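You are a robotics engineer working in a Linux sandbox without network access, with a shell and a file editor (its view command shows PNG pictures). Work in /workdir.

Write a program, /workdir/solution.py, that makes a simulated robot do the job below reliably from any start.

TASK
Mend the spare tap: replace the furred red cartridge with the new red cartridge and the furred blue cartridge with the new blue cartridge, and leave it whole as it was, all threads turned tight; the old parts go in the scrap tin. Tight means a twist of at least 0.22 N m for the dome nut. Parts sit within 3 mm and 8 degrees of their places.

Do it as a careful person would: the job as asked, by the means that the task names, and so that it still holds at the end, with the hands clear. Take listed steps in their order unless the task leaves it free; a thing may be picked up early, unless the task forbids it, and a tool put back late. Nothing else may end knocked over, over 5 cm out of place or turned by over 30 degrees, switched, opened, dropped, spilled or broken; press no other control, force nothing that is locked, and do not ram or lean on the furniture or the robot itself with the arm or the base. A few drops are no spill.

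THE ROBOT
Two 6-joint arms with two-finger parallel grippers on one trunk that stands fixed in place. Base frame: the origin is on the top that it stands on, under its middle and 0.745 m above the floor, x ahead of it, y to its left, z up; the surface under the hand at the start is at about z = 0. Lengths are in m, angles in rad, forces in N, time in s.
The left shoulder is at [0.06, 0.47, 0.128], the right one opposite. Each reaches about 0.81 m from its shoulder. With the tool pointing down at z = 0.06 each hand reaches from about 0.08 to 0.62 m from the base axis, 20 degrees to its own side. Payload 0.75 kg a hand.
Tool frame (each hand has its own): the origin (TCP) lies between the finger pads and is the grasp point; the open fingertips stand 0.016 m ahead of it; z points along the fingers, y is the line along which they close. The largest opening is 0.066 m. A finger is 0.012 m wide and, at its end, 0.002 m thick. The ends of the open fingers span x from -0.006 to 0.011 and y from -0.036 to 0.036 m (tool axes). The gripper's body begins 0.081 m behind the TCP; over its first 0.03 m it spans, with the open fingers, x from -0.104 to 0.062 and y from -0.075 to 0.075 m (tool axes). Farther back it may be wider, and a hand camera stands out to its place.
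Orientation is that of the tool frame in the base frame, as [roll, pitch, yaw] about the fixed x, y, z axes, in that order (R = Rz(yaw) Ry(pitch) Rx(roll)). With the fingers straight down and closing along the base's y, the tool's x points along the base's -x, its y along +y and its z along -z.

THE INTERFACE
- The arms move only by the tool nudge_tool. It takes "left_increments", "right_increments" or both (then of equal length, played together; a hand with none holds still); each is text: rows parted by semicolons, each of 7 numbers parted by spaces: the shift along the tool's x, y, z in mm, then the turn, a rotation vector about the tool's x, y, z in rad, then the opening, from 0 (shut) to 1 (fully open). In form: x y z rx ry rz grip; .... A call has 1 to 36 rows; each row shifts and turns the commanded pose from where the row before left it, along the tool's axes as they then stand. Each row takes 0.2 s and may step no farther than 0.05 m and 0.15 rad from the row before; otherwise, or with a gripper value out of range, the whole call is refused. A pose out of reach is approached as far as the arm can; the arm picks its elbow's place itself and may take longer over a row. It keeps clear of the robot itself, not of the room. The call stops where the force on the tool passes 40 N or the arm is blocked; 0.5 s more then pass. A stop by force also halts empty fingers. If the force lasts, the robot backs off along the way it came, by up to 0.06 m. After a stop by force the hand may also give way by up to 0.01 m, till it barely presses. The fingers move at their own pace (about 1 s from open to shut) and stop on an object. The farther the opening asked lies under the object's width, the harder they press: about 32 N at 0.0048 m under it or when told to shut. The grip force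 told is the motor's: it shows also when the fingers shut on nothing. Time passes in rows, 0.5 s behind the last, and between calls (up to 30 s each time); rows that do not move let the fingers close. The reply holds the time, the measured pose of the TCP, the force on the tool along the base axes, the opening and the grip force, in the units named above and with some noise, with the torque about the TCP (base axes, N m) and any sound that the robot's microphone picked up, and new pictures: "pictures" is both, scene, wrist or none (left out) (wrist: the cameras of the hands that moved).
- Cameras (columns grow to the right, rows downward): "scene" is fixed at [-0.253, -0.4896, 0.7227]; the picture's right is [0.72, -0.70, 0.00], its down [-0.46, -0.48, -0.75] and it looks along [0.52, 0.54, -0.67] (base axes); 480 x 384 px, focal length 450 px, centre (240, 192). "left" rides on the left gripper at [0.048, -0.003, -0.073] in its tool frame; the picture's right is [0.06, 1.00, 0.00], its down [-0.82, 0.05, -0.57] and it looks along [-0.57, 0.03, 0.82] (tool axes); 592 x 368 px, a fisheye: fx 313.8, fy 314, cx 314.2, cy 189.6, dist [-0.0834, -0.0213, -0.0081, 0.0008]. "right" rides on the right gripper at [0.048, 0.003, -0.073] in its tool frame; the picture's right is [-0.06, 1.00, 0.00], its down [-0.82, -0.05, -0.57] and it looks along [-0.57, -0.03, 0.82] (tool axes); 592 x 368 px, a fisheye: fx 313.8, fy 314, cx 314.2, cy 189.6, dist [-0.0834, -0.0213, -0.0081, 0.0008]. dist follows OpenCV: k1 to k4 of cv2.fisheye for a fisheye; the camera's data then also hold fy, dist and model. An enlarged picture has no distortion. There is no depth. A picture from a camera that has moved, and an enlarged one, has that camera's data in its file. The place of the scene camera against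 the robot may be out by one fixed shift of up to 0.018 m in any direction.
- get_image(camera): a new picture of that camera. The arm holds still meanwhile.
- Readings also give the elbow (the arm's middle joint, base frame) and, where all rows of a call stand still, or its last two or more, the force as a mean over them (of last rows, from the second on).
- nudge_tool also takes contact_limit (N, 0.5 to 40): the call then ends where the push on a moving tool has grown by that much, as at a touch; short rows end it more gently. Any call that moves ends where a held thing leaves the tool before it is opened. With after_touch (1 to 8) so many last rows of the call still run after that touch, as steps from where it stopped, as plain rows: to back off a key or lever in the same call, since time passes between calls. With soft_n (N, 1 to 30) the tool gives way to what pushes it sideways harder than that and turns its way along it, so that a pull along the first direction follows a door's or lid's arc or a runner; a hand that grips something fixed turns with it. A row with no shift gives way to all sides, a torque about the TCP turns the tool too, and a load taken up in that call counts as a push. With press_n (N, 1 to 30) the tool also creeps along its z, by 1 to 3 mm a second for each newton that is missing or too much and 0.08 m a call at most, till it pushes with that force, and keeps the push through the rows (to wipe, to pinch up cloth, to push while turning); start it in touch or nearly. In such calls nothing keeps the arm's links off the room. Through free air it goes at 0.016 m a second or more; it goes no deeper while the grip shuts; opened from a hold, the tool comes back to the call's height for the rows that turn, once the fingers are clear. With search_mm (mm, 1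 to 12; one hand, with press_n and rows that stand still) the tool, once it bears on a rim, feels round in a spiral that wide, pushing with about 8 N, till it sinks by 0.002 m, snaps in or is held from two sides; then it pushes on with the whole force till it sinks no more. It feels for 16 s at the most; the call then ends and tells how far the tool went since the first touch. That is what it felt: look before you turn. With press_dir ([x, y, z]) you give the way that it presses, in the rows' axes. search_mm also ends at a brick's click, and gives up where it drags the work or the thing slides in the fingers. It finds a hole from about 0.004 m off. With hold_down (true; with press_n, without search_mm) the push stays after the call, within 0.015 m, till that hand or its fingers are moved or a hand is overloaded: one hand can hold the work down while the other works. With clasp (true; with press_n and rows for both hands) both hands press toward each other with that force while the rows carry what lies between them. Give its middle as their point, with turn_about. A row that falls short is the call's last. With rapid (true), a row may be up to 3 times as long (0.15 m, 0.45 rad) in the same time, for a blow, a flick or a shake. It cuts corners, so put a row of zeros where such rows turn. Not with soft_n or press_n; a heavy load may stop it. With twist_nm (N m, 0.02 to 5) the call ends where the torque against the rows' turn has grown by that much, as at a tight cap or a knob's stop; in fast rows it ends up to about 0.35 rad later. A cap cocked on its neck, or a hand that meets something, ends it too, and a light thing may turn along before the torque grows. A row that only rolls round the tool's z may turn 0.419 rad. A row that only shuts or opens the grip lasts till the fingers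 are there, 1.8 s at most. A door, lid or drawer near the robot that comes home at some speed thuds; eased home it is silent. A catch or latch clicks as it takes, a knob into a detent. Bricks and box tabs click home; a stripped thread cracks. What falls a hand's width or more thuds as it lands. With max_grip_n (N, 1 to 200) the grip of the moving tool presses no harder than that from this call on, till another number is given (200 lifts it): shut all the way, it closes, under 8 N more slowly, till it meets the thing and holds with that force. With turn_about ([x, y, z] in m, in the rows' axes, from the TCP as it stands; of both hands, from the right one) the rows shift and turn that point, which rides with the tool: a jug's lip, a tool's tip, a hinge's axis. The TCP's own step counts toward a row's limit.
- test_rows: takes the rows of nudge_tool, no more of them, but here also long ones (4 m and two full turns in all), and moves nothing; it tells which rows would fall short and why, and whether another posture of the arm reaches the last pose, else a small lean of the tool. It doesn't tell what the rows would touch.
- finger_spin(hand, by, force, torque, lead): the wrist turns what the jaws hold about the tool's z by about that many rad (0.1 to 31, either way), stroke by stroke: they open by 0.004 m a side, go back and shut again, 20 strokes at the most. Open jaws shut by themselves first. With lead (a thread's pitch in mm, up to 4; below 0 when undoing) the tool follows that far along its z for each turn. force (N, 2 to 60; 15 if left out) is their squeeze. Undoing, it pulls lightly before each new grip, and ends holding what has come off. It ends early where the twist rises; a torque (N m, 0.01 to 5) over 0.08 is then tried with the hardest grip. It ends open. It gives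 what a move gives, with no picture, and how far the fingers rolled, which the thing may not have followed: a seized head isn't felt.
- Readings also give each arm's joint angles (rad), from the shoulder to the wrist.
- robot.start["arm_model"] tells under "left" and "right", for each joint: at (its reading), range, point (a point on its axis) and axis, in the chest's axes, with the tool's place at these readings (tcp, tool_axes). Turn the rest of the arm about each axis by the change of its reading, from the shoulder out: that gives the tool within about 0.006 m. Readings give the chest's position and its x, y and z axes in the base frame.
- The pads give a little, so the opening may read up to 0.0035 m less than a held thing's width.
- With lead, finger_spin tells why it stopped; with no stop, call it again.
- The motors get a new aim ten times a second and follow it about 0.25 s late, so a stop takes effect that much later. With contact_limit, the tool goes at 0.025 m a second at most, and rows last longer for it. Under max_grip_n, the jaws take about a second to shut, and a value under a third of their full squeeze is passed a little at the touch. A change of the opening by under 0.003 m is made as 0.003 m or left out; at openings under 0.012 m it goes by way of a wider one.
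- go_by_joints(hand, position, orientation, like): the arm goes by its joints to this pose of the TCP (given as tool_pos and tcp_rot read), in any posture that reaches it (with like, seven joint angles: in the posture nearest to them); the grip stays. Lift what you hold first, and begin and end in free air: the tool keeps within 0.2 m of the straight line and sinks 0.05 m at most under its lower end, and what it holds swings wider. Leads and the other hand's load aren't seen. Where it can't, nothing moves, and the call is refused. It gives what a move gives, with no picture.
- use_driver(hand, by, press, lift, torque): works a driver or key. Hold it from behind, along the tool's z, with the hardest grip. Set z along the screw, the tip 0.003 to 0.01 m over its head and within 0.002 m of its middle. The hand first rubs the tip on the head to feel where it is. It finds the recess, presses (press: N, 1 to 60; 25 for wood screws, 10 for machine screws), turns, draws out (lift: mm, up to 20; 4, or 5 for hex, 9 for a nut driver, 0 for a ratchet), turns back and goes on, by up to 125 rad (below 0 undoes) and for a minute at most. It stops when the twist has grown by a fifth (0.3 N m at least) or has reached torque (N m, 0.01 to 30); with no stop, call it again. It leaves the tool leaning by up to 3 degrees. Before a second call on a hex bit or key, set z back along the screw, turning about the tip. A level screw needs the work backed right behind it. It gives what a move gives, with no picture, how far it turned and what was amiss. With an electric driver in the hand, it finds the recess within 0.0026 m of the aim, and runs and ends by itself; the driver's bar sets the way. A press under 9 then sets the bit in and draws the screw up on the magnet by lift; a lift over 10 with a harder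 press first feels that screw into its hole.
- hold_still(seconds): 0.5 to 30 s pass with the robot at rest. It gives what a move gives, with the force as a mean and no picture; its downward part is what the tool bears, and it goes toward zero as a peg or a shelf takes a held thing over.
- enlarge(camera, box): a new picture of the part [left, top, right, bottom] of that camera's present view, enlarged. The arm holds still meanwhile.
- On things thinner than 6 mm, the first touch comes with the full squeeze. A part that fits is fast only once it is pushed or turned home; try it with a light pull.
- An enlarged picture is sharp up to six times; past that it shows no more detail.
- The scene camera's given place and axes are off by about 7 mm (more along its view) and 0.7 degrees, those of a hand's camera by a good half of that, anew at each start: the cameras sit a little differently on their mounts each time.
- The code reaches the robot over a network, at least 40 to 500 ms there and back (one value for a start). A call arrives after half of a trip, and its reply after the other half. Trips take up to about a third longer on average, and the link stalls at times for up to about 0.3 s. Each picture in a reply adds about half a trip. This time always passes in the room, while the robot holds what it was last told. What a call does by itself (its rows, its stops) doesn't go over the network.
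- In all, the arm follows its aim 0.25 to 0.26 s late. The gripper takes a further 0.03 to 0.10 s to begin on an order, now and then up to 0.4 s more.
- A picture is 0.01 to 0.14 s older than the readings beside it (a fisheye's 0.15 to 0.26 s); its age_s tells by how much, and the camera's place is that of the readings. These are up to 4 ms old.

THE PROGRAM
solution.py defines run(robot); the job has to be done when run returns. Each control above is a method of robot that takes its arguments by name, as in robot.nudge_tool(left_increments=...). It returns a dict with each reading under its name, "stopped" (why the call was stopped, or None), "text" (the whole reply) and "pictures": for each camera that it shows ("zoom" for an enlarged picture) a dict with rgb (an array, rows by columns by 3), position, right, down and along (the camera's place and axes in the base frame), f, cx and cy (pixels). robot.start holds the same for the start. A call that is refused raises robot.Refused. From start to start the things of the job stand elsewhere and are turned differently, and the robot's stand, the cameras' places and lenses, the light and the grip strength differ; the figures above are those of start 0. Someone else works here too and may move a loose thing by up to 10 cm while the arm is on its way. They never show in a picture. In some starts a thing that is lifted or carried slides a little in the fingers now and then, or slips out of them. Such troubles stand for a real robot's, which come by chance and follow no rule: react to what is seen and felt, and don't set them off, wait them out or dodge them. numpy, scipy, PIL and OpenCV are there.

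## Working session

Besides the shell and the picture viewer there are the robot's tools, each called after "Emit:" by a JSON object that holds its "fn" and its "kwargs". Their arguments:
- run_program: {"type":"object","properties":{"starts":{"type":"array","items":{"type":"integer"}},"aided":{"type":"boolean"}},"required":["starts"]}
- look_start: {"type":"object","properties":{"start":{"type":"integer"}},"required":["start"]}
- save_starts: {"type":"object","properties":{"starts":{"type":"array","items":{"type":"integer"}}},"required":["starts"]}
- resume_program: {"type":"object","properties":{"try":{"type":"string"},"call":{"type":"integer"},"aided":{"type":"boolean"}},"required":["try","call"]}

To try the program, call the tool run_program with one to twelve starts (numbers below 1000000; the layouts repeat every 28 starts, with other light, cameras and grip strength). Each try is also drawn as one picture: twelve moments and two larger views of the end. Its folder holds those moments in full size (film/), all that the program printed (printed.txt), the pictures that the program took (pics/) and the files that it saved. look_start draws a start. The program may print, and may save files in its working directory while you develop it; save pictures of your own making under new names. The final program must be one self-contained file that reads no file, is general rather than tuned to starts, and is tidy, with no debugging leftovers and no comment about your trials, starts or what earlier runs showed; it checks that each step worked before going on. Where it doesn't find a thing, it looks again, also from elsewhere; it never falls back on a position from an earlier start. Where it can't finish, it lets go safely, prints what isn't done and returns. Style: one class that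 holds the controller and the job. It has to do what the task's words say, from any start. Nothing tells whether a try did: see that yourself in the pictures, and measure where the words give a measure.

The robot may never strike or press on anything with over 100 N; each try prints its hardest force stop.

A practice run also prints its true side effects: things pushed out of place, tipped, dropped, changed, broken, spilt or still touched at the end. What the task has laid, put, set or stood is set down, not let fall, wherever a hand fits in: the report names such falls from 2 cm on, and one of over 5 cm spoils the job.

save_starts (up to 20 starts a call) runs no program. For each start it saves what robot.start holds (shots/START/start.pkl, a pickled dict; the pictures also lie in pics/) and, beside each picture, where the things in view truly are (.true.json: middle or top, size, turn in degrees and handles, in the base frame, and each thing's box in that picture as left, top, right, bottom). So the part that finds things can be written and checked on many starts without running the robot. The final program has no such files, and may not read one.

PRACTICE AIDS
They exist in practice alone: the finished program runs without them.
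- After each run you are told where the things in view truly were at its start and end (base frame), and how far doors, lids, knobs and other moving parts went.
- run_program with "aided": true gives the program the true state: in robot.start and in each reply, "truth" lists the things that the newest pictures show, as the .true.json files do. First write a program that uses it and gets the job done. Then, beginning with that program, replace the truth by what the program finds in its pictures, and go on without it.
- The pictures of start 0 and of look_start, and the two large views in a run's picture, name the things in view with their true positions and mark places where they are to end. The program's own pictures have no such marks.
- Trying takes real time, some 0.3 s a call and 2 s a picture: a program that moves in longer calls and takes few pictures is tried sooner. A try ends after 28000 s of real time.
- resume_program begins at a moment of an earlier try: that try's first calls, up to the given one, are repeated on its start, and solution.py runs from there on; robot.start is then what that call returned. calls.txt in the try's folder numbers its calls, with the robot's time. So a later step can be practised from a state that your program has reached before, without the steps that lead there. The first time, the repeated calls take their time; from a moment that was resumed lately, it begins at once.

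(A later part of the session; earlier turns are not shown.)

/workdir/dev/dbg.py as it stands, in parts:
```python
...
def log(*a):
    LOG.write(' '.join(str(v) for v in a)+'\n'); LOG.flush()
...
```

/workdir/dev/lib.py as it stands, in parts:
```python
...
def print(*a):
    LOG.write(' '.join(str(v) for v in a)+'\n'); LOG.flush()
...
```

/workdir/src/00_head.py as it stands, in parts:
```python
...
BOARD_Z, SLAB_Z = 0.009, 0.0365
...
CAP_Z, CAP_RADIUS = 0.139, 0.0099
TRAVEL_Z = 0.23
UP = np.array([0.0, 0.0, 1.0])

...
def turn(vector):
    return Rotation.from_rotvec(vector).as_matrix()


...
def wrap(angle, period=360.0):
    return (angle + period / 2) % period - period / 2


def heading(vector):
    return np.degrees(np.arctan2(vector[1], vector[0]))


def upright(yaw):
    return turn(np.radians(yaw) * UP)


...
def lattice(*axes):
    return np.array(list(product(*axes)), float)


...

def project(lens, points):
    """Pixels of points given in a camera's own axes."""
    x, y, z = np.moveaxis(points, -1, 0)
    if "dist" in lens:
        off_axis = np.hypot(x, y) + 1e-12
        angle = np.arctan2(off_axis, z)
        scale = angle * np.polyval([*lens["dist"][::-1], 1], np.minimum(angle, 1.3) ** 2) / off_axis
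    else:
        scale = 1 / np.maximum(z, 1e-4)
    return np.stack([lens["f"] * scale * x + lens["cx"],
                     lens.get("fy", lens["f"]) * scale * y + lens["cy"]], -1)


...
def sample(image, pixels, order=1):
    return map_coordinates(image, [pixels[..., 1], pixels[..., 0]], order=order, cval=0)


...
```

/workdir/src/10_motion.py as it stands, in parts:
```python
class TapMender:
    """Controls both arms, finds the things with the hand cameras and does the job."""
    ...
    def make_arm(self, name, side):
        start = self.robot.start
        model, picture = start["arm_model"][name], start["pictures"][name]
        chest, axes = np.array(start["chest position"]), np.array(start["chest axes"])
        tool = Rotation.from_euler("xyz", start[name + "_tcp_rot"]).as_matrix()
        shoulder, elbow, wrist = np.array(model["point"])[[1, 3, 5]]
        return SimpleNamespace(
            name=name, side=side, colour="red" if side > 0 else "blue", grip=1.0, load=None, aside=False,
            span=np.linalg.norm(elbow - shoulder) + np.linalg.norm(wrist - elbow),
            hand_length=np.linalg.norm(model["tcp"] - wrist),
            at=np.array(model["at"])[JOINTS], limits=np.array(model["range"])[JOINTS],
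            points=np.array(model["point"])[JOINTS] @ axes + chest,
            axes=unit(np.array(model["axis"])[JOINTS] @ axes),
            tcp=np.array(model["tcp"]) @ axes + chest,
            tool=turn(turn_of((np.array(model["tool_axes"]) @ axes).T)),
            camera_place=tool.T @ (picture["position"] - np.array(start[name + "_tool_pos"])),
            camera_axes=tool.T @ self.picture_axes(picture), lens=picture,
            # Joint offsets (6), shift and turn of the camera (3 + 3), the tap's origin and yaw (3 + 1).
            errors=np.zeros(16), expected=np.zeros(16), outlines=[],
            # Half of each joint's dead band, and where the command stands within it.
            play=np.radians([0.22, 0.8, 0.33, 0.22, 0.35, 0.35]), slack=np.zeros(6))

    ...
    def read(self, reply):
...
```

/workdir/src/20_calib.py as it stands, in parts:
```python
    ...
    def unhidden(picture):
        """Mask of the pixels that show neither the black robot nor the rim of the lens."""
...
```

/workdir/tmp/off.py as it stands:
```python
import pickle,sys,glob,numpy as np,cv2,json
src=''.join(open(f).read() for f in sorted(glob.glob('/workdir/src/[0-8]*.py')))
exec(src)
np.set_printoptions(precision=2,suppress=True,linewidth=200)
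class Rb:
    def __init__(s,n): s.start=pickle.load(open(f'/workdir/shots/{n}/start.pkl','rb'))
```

View /workdir/tmp/m.png

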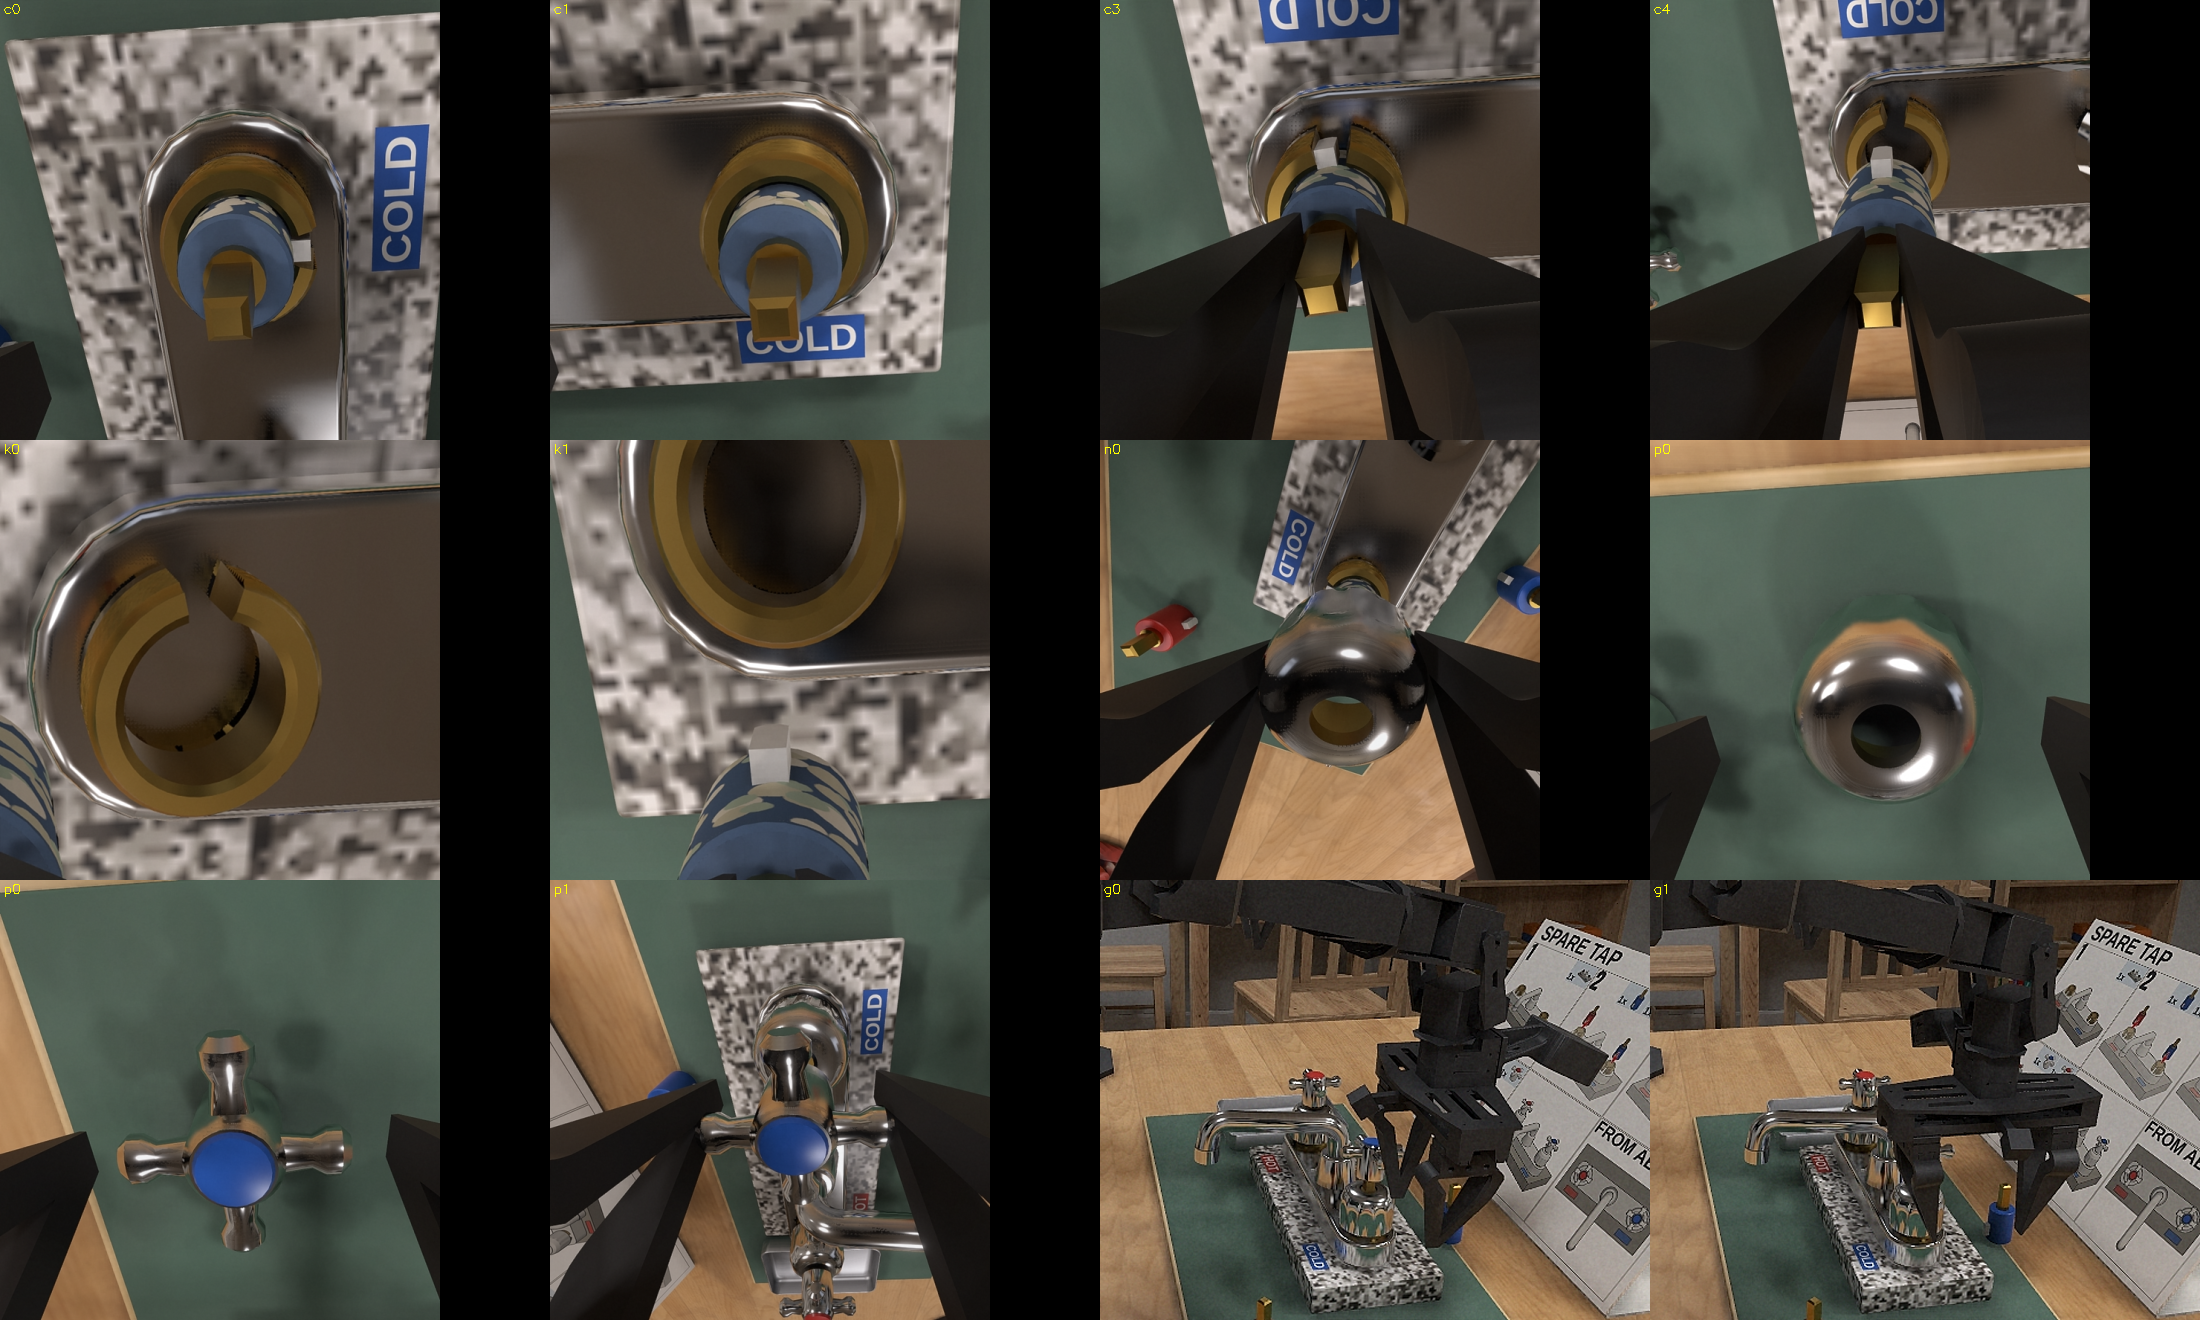

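```bash
cd /workdir && python3 - <<'E'
import re
s=open('src/00_head.py').read()
s=s.replace('''def project(lens, points):''','''def rings(*sizes):
    """Points on circles about the z axis, each given by its radius and height."""
    angles = np.linspace(0, 2 * np.pi, 24, endpoint=False)
    return np.array([(radius * np.cos(a), radius * np.sin(a), height) for radius, height in sizes for a in angles])


def make_shape(mark, mark_radius, *pieces):
    """A part made of convex pieces: each has a look, its points, and a plane that parts it from the first.

    The mark is the middle of the piece by which the part is told from afar.
    """
    looks, points, planes = zip(*pieces)
    ends = np.cumsum([0] + [len(p) for p in points])
    points = np.vstack(points)
    low, high = points.min(0), points.max(0)
    return SimpleNamespace(looks=looks, points=points, spans=[slice(a, b) for a, b in zip(ends, ends[1:])],
                           planes=np.array(planes, float), middle=(low + high) / 2, half=(high - low) / 2,
                           corners=lattice(*zip(low, high)), mark=mark * UP, mark_radius=mark_radius)


# A part's origin is the middle of its foot. A cartridge's lug points along its x.
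CARTRIDGE = make_shape(
    0.018, 0.014, ("colour", rings((0.0108, 0), (0.0125, 0.002), (0.0125, 0.035), (0.0117, 0.036)), (0, 0, 0, 0)),
    ("grey", np.vstack([lattice((0.0122, 0.0165), (-0.0025, 0.0025), (0.005, 0.017)),
                        lattice((0.0122, 0.0165), (-0.001, 0.001), [0.003])]), (1, 0, 0, -0.0122)),
    ("brass", rings((0.007, 0.036), (0.007, 0.04)), (0, 0, 1, -0.036)),
    ("brass", np.vstack([lattice((-0.004, 0.004), (-0.004, 0.004), (0.04, 0.06)),
                         lattice((-0.0028, 0.0028), (-0.0028, 0.0028), [0.062])]), (0, 0, 1, -0.036)))
HEAD = make_shape(
    0.032, 0.01, ("mirror", rings((0.011, 0), (0.012, 0.03)), (0, 0, 0, 0)),
    *[("metal", lattice((0.012, 0.027), (-0.004, 0.004), (0.02, 0.023)) @ upright(yaw).T,
       (*upright(yaw)[:, 0], -0.012)) for yaw in (0, 90, 180, 270)],
    ("colour", rings((CAP_RADIUS, 0.032)), (0, 0, 1, -0.03)))
NUT = make_shape(
    0.03, 0.018, ("mirror", rings((0.023, 0), (0.023, 0.022)), (0, 0, 0, 0)),
    ("metal", rings((0.0205, 0.025), (0.017, 0.031), (0.011, 0.0345)), (0, 0, 1, -0.022)),
    ("hole", rings((0.008, 0.035)), (0, 0, 1, -0.035)))


def ramp(value, low, high):
    """Rises from -1 at `low` to 1 at `high`."""
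    return np.clip(2 * (value - low) / (high - low) - 1, -1, 1)


def climb(score, spread, rounds, crowd=36):
    """The offsets from zero that score best, by a search whose random tries follow the better ones."""
    random, size = np.random.default_rng(0), len(spread)
    mean, scatter = np.zeros(size), np.eye(size)
    for _ in range(rounds):
        tries = mean + random.standard_normal((crowd, size)) @ np.linalg.cholesky(scatter).T
        tries[0] = mean
        scores = score(tries * spread)
        better = tries[np.argsort(-scores)[:crowd // 4]] - mean
        scatter = 0.55 * scatter + 0.45 * better.T @ better / len(better) + 1e-9 * np.eye(size)
        mean = mean + better.mean(0)
    return tries[scores.argmax()] * spread, scores.max()


def project(lens, points):''')
s=s.replace("TRAVEL_Z = 0.23\n","")
s=s.replace("outlines=[],","outlines=[], white=None,")
open('src/00_head.py','w').write(s)
E
cat > src/30_parts.py <<'E'
    # ------------------------------------------------------------------ seeing parts

    def balance(self, arm, views):
        """Learns from the slab's pale flecks what white looks like to this camera."""
        flecks = lattice((-0.052, -0.045, 0.045, 0.052), np.arange(-0.12, 0.12, 0.002), [SLAB_Z])
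        colours = []
        for view in views:
            pixels = view.pixels(flecks)
            pixels = pixels[sample(self.unhidden(view.picture), pixels, 0) > 0].astype(int)
            colours.append(view.picture["rgb"][pixels[:, 1], pixels[:, 0]])
        colours = np.vstack(colours).astype(float)
        level = colours.mean(1)
        arm.white = np.median(colours[level > np.percentile(level, 75)], 0)

    def signs(self, view, part):
        """For each look of a part, how much each pixel speaks for it (up to 1) or against it."""
        rgb = cv2.GaussianBlur(view.picture["rgb"], (0, 0), 0.7) / view.arm.white
        red, green, blue = np.moveaxis(np.log(rgb + 0.02), -1, 0)
        warm, cool, level = red - green, blue - green, rgb.max(2)
        tinge = np.hypot(warm, cool)
        lit = (ramp(level * (1 + tinge), 0.26, 0.42) + 1) / 2
        if part.colour == "red":
            colour = np.minimum(ramp(warm + cool, 0.1, 0.4), ramp(warm, 0.15, 0.4))
        else:
            colour = np.minimum(ramp(cool, 0.08, 0.32), ramp(cool - warm, 0.15, 0.45))
        grey = np.minimum(ramp(tinge, 0.3, 0.12), ramp(warm, -0.16, -0.06))
        signs = dict(colour=colour, grey=grey, metal=grey, mirror=0 * grey,
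                     brass=np.minimum(ramp(cool, -0.3, -0.6), ramp(warm, -0.15, 0.05)) * 0.5)
        signs = {look: sign * lit for look, sign in signs.items()}
        signs["hole"] = ramp(level, 0.35, 0.15)
        return {look: sign.astype(np.float32) for look, sign in signs.items()}

    @staticmethod
    def tally(view, signs, shape, place, axes):
        """The sum of the signs, and the number of pixels, where a view would show a shape."""
        pixels = view.pixels(shape.points @ axes.T + place)
        low = np.maximum(pixels.min(0).astype(int) - 1, 0)
        high = np.minimum(pixels.max(0).astype(int) + 2, view.picture["rgb"].shape[1::-1])
        if (high <= low).any():
            return 0.0, 0
        pixels = np.rint((pixels - low) * 16).astype(np.int32)
        labels = np.zeros((high - low)[::-1], np.uint8)
        for i in np.argsort(np.sign(shape.planes @ [*(view.place - place) @ axes, 1]), kind="stable"):
            cv2.fillConvexPoly(labels, cv2.convexHull(pixels[shape.spans[i]]),
                               shape.looks.index(shape.looks[i]) + 1, cv2.LINE_8, 4)
        total = 0.0
        for look in set(shape.looks):
            mask = (labels == shape.looks.index(look) + 1).view(np.uint8)
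            total += cv2.mean(signs[look][low[1]:high[1], low[0]:high[0]], mask)[0] * cv2.countNonZero(mask)
        return total, cv2.countNonZero(labels)

    def refine(self, part, evidence, place, axes, spread, rounds=20):
        """The pose near a given one that fits the evidence best, and its score.

        The spread is that of a shift in the views' frame and of a turn about the part's own axes.
        """
        shape, spread = part.shape, np.asarray(spread, float)
        free, pivot = np.flatnonzero(spread), place + axes @ shape.mark
        sizes = [np.sum((shape.mark_radius * view.picture["f"] / np.linalg.norm(pivot - view.place)) ** 2) * np.pi
                 for view, _ in evidence]

        def moved(offsets):
            change = np.zeros(6)
            change[free] = offsets
            turned = axes @ turn(change[3:])
            return pivot + change[:3] - turned @ shape.mark, turned

        def score(tries):
            return np.array([np.mean([self.tally(view, signs, shape, *pose)[0] / size
                                      for (view, signs), size in zip(evidence, sizes)]) for pose in map(moved, tries)])

        offsets, best = climb(score, spread[free], rounds)
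        return (*moved(offsets), best)
E
cat > tmp/v0.py <<'E'
exec(open('/workdir/tmp/off.py').read())
def load(m,path):
    d=pickle.load(open(path,'rb')); a=m.left if d['arm']=='left' else m.right
    v=SimpleNamespace(**d); v.arm=a
    v.pixels=lambda P,v=v: project(v.picture,(P-v.place)@v.axes)
    return v
def setup(run,n):
    m=TapMender(Rb(n if n<28 else n%28))
    st=pickle.load(open(f'{run}/state.pkl','rb'))
    for a,d in zip(m.arms,st):
        a.__dict__.update(d); a.views=[load(m,f'{run}/{a.name}{k}.pkl') for k in range(7)]
        m.balance(a,a.views)
    return m
def overlay(v,shape,place,axes,img=None):
    img=np.ascontiguousarray(v.picture['rgb'][:,:,::-1]) if img is None else img
    px=v.pixels(shape.points@axes.T+place)
    for sp in shape.spans: cv2.polylines(img,[cv2.convexHull(np.rint(px[sp]*16).astype(np.int32))],True,(0,255,255),1,cv2.LINE_AA,4)
    return img
def sheet(ims,cols,h,name='tmp/m.png'):
    ims=[cv2.resize(i,(int(i.shape[1]*h/i.shape[0]),h),interpolation=cv2.INTER_AREA) for i in ims]
    w=max(i.shape[1] for i in ims); ims=[np.pad(i,((0,0),(0,w-i.shape[1]),(0,0))) for i in ims]
    while len(ims)%cols: ims.append(np.zeros_like(ims[0]))
    cv2.imwrite('/workdir/'+name,np.vstack([np.hstack(ims[i:i+cols]) for i in range(0,len(ims),cols)]))
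def grey(s): return cv2.cvtColor(((s+1)*127).astype(np.uint8),cv2.COLOR_GRAY2BGR)
E
cat > tmp/v1.py <<'E'
exec(open('/workdir/tmp/v0.py').read())
ims=[]
for n,c,k in ((0,'red',1),(4,'blue',2),(6,'blue',2),(19,'red',2),(19,'blue',1)):
    run=f'runs/019_start{n}'; m=setup(run,n); print(m.left.white,m.right.white)
    v=load(m,f'{run}/{c}{k}.pkl'); s=m.signs(v,SimpleNamespace(colour=c))
    ims+=[v.picture['rgb'][:,:,::-1]]+[grey(s[l]*(2 if l=='brass' else 1)) for l in ('colour','grey','brass')]
m.right.white=np.array([190.,180,172])
for f in ('010_start8/c4','010_start8/p0','013_start8/p0'):
    v=load(m,f'runs/{f}.pkl'); s=m.signs(v,SimpleNamespace(colour='blue'))
    ims+=[v.picture['rgb'][:,:,::-1]]+[grey(s[l]*(2 if l=='brass' else 1)) for l in ('colour','grey','brass' if 'c4' in f else 'hole')]
sheet(ims,8,240)
E
ls shots | tr '\n' ' '; python3 tmp/v1.py
```

```text
0 1 10 11 12 13 14 15 16 17 18 19 2 20 21 22 23 24 25 26 27 28 29 3 4 5 6 7 8 9 [185. 168. 149.] [167. 151. 130.]
[154. 145. 146.] [139. 136. 133.]
[159. 147. 135.] [136. 124. 113.]
[166. 154. 142.] [145. 134. 122.]
[166. 154. 142.] [145. 134. 122.]
```

View /workdir/tmp/m.png

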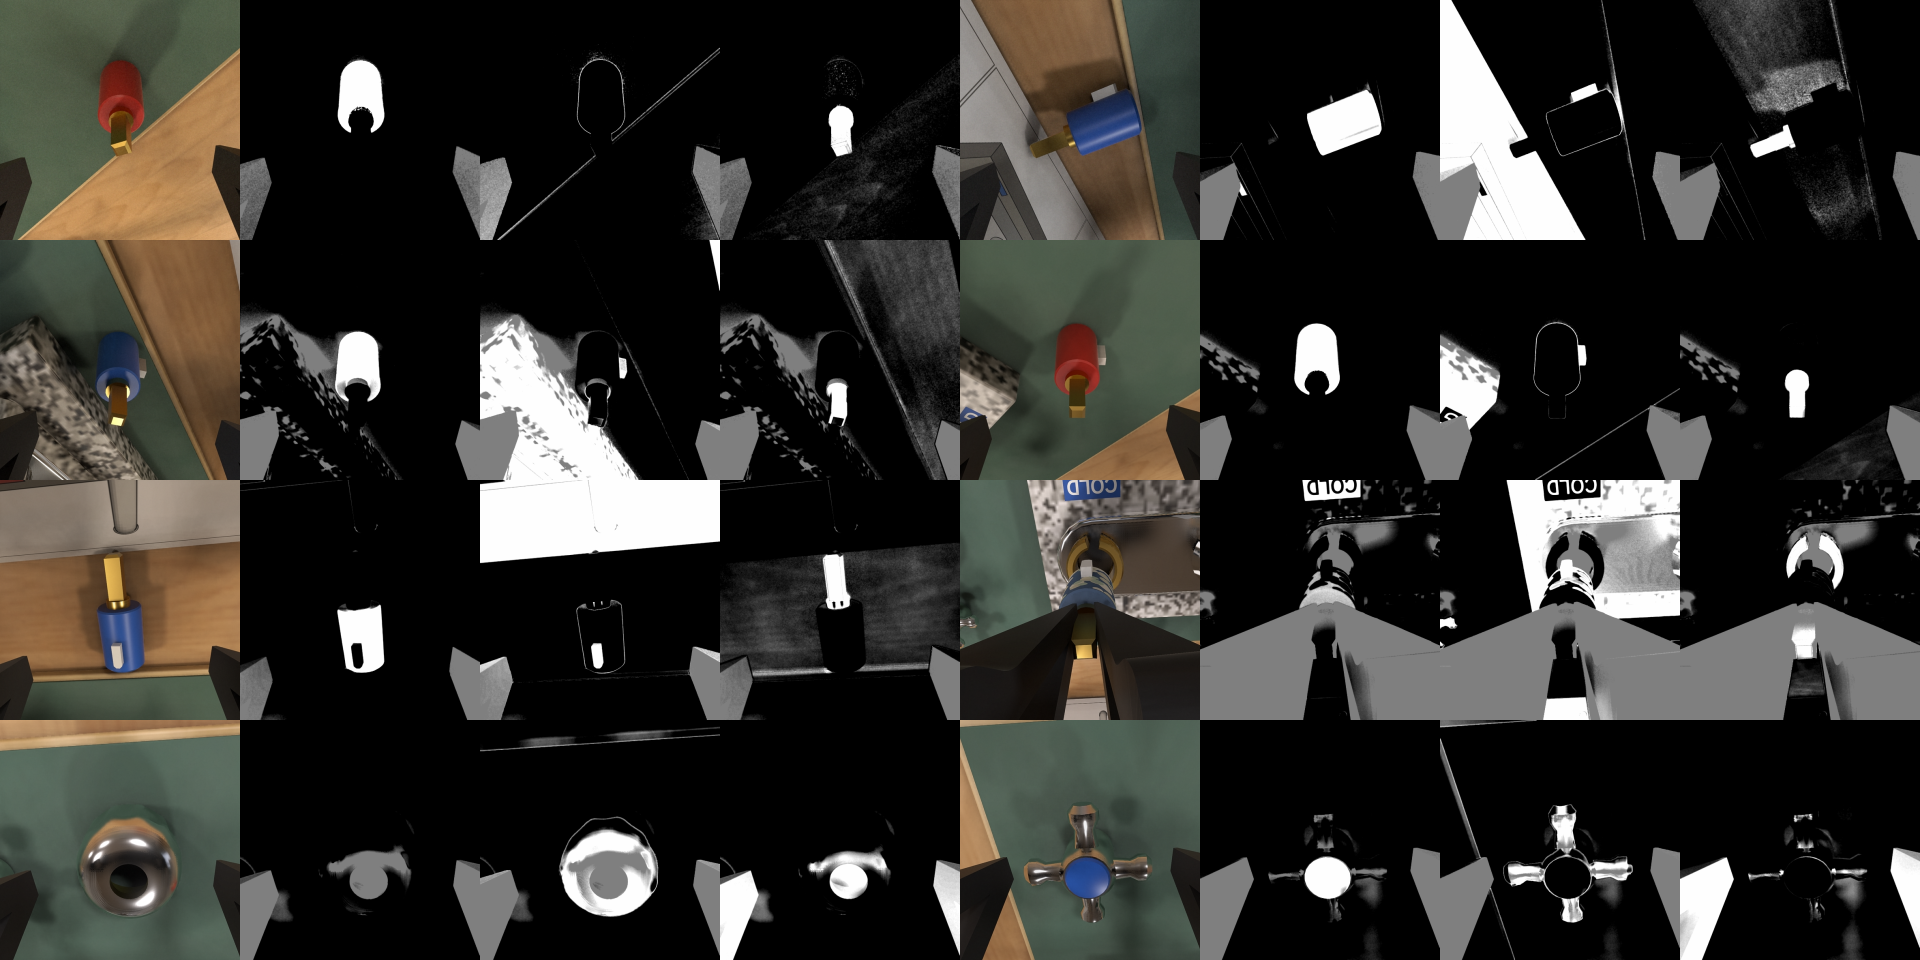

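```bash
cd /workdir && cat > tmp/v2.py <<'E'
exec(open('/workdir/tmp/v0.py').read())
import time
def cart(d):
    r,h,lr,l0,l1,lw,cr,ch,sw,top=d
    return make_shape(0.018, 0.014, ("colour", rings((r-.0017, 0), (r, 0.002), (r, h-.001), (r-.0008, h)), (0, 0, 0, 0)),
    ("grey", np.vstack([lattice((0.0122, lr), (-lw, lw), (l0+.002, l1)), lattice((0.0122, lr), (-0.001, 0.001), [l0])]), (1, 0, 0, -0.0122)),
    ("brass", rings((cr, h), (cr, ch)), (0, 0, 1, -0.036)),
    ("brass", np.vstack([lattice((-sw, sw), (-sw, sw), (ch, top-.002)), lattice((-0.0028, 0.0028), (-0.0028, 0.0028), [top])]), (0, 0, 1, -0.036)))
d=np.array([.0125,.036,.0165,.003,.017,.0025,.007,.04,.004,.062])
cases=[]
for n in (0,4,6,19):
    run=f'runs/019_start{n}'; m=setup(run,n); T,O=pickle.load(open(run+'/truth.pkl','rb'))
    for c in ('red','blue'):
        part=SimpleNamespace(colour=c,shape=cart(d)); t=T[f'new {c} cartridge']; C=np.array(t['centre'])-O
        ev=[(v,m.signs(v,part)) for v in (load(m,f'{run}/{c}{k}.pkl') for k in range(3))]
        for v,s in ev: s['grey']=np.minimum(s['grey'],0.3)
        tilt=np.radians(t['tilt']); A0=turn([0,tilt,0]); p=C-A0[:,2]*.031
        t0=time.time()
        p,A,sc=m.refine(part,ev,p,A0,[.003]*3+[.1,.1,0],12)
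        rs=[sum(m.tally(v,s,part.shape,p,A@upright(y))[0] for v,s in ev) for y in range(0,360,10)]
        A=A@upright(10*np.argmax(rs))
        p,A,sc=m.refine(part,ev,p,A,[.001]*3+[.04,.04,.15],20)
        print(n,c,round(sc,2),(p+A@part.shape.middle-C)*1000,'yaw',round(wrap(heading(A[:,0])+90),1),t['yaw'],'tilt',round(np.degrees(np.arccos(A[2,2])),1),t['tilt'],round(time.time()-t0,1))
        cases.append([m,part,ev,p,A,C,t])
for it in range(3):
    def score(tr):
        out=[]
        for x in tr:
            sh=cart(d+x); out.append(sum(m.tally(v,s,sh,p,A)[0] for m,part,ev,p,A,C,t in cases for v,s in ev))
        return np.array(out)
    d=d+climb(score,np.full(10,.0005),16)[0]; print(d*1000)
    for cs in cases:
        m,part,ev,p,A,C,t=cs; part.shape=cart(d); cs[3],cs[4],sc=m.refine(part,ev,p,A,[.0005]*3+[.02,.02,.05],14)
ims=[]
for m,part,ev,p,A,C,t in cases:
    print((p+A@part.shape.middle-C)*1000,'yaw',round(wrap(heading(A[:,0])+90),1),t['yaw'],'tilt',round(np.degrees(np.arccos(A[2,2])),1),t['tilt'])
    ims+=[overlay(v,part.shape,p,A)[110:480,110:480] for v,s in ev]
sheet(ims,6,320)
E
time python3 tmp/v2.py
```

```text
0 red 1.5 [ 1.17 -0.02  0.68] yaw -117.6 -118.0 tilt 1.3 0 0.6
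0 blue 1.87 [-1.12  0.62 -0.26] yaw -173.6 -142.0 tilt 64.8 64 0.7
4 red 1.53 [-0.46  0.29 -0.43] yaw 42.9 39.0 tilt 0.3 0 0.6
4 blue 1.8 [1.2  0.91 0.24] yaw 4.7 76.0 tilt 80.7 81 0.7
6 red 1.46 [-0.13 -1.17  0.26] yaw -87.3 -90.0 tilt 0.1 0 0.5
6 blue 1.28 [-0.07 -0.43  0.98] yaw 48.8 49.0 tilt 0.3 0 0.6
19 red 1.48 [ 0.66 -0.63  0.14] yaw -49.9 -49.0 tilt 0.4 0 0.6
19 blue 1.55 [ 0.58  1.07 -0.47] yaw 162.3 -87.0 tilt 94.5 90 0.6
[12.44 35.71 16.23  4.49 18.02  2.38  6.3  40.76  3.84 61.69]
[12.42 35.71 16.34  5.23 18.47  2.35  6.22 40.35  3.84 61.68]
[12.38 35.83 16.4   5.4  18.77  2.36  6.24 40.24  3.83 61.6 ]
[1.01 0.07 0.09] yaw -118.4 -118.0 tilt 1.5 0
[-1.37  0.68  0.09] yaw -172.7 -142.0 tilt 64.8 64
[-0.62  0.07 -0.81] yaw 38.6 39.0 tilt 0.3 0
[1.13 0.85 0.44] yaw 4.7 76.0 tilt 80.4 81
[-0.27 -1.27 -0.32] yaw -88.5 -90.0 tilt 0.3 0
[ 0.   -0.41  0.6 ] yaw 48.6 49.0 tilt 0.3 0
[ 0.6  -0.67 -0.25] yaw -49.8 -49.0 tilt 0.3 0
[0.17 0.99 0.29] yaw 179.1 -87.0 tilt 90.7 90
real	0m22.150s
user	0m22.049s
sys	0m0.300s
```

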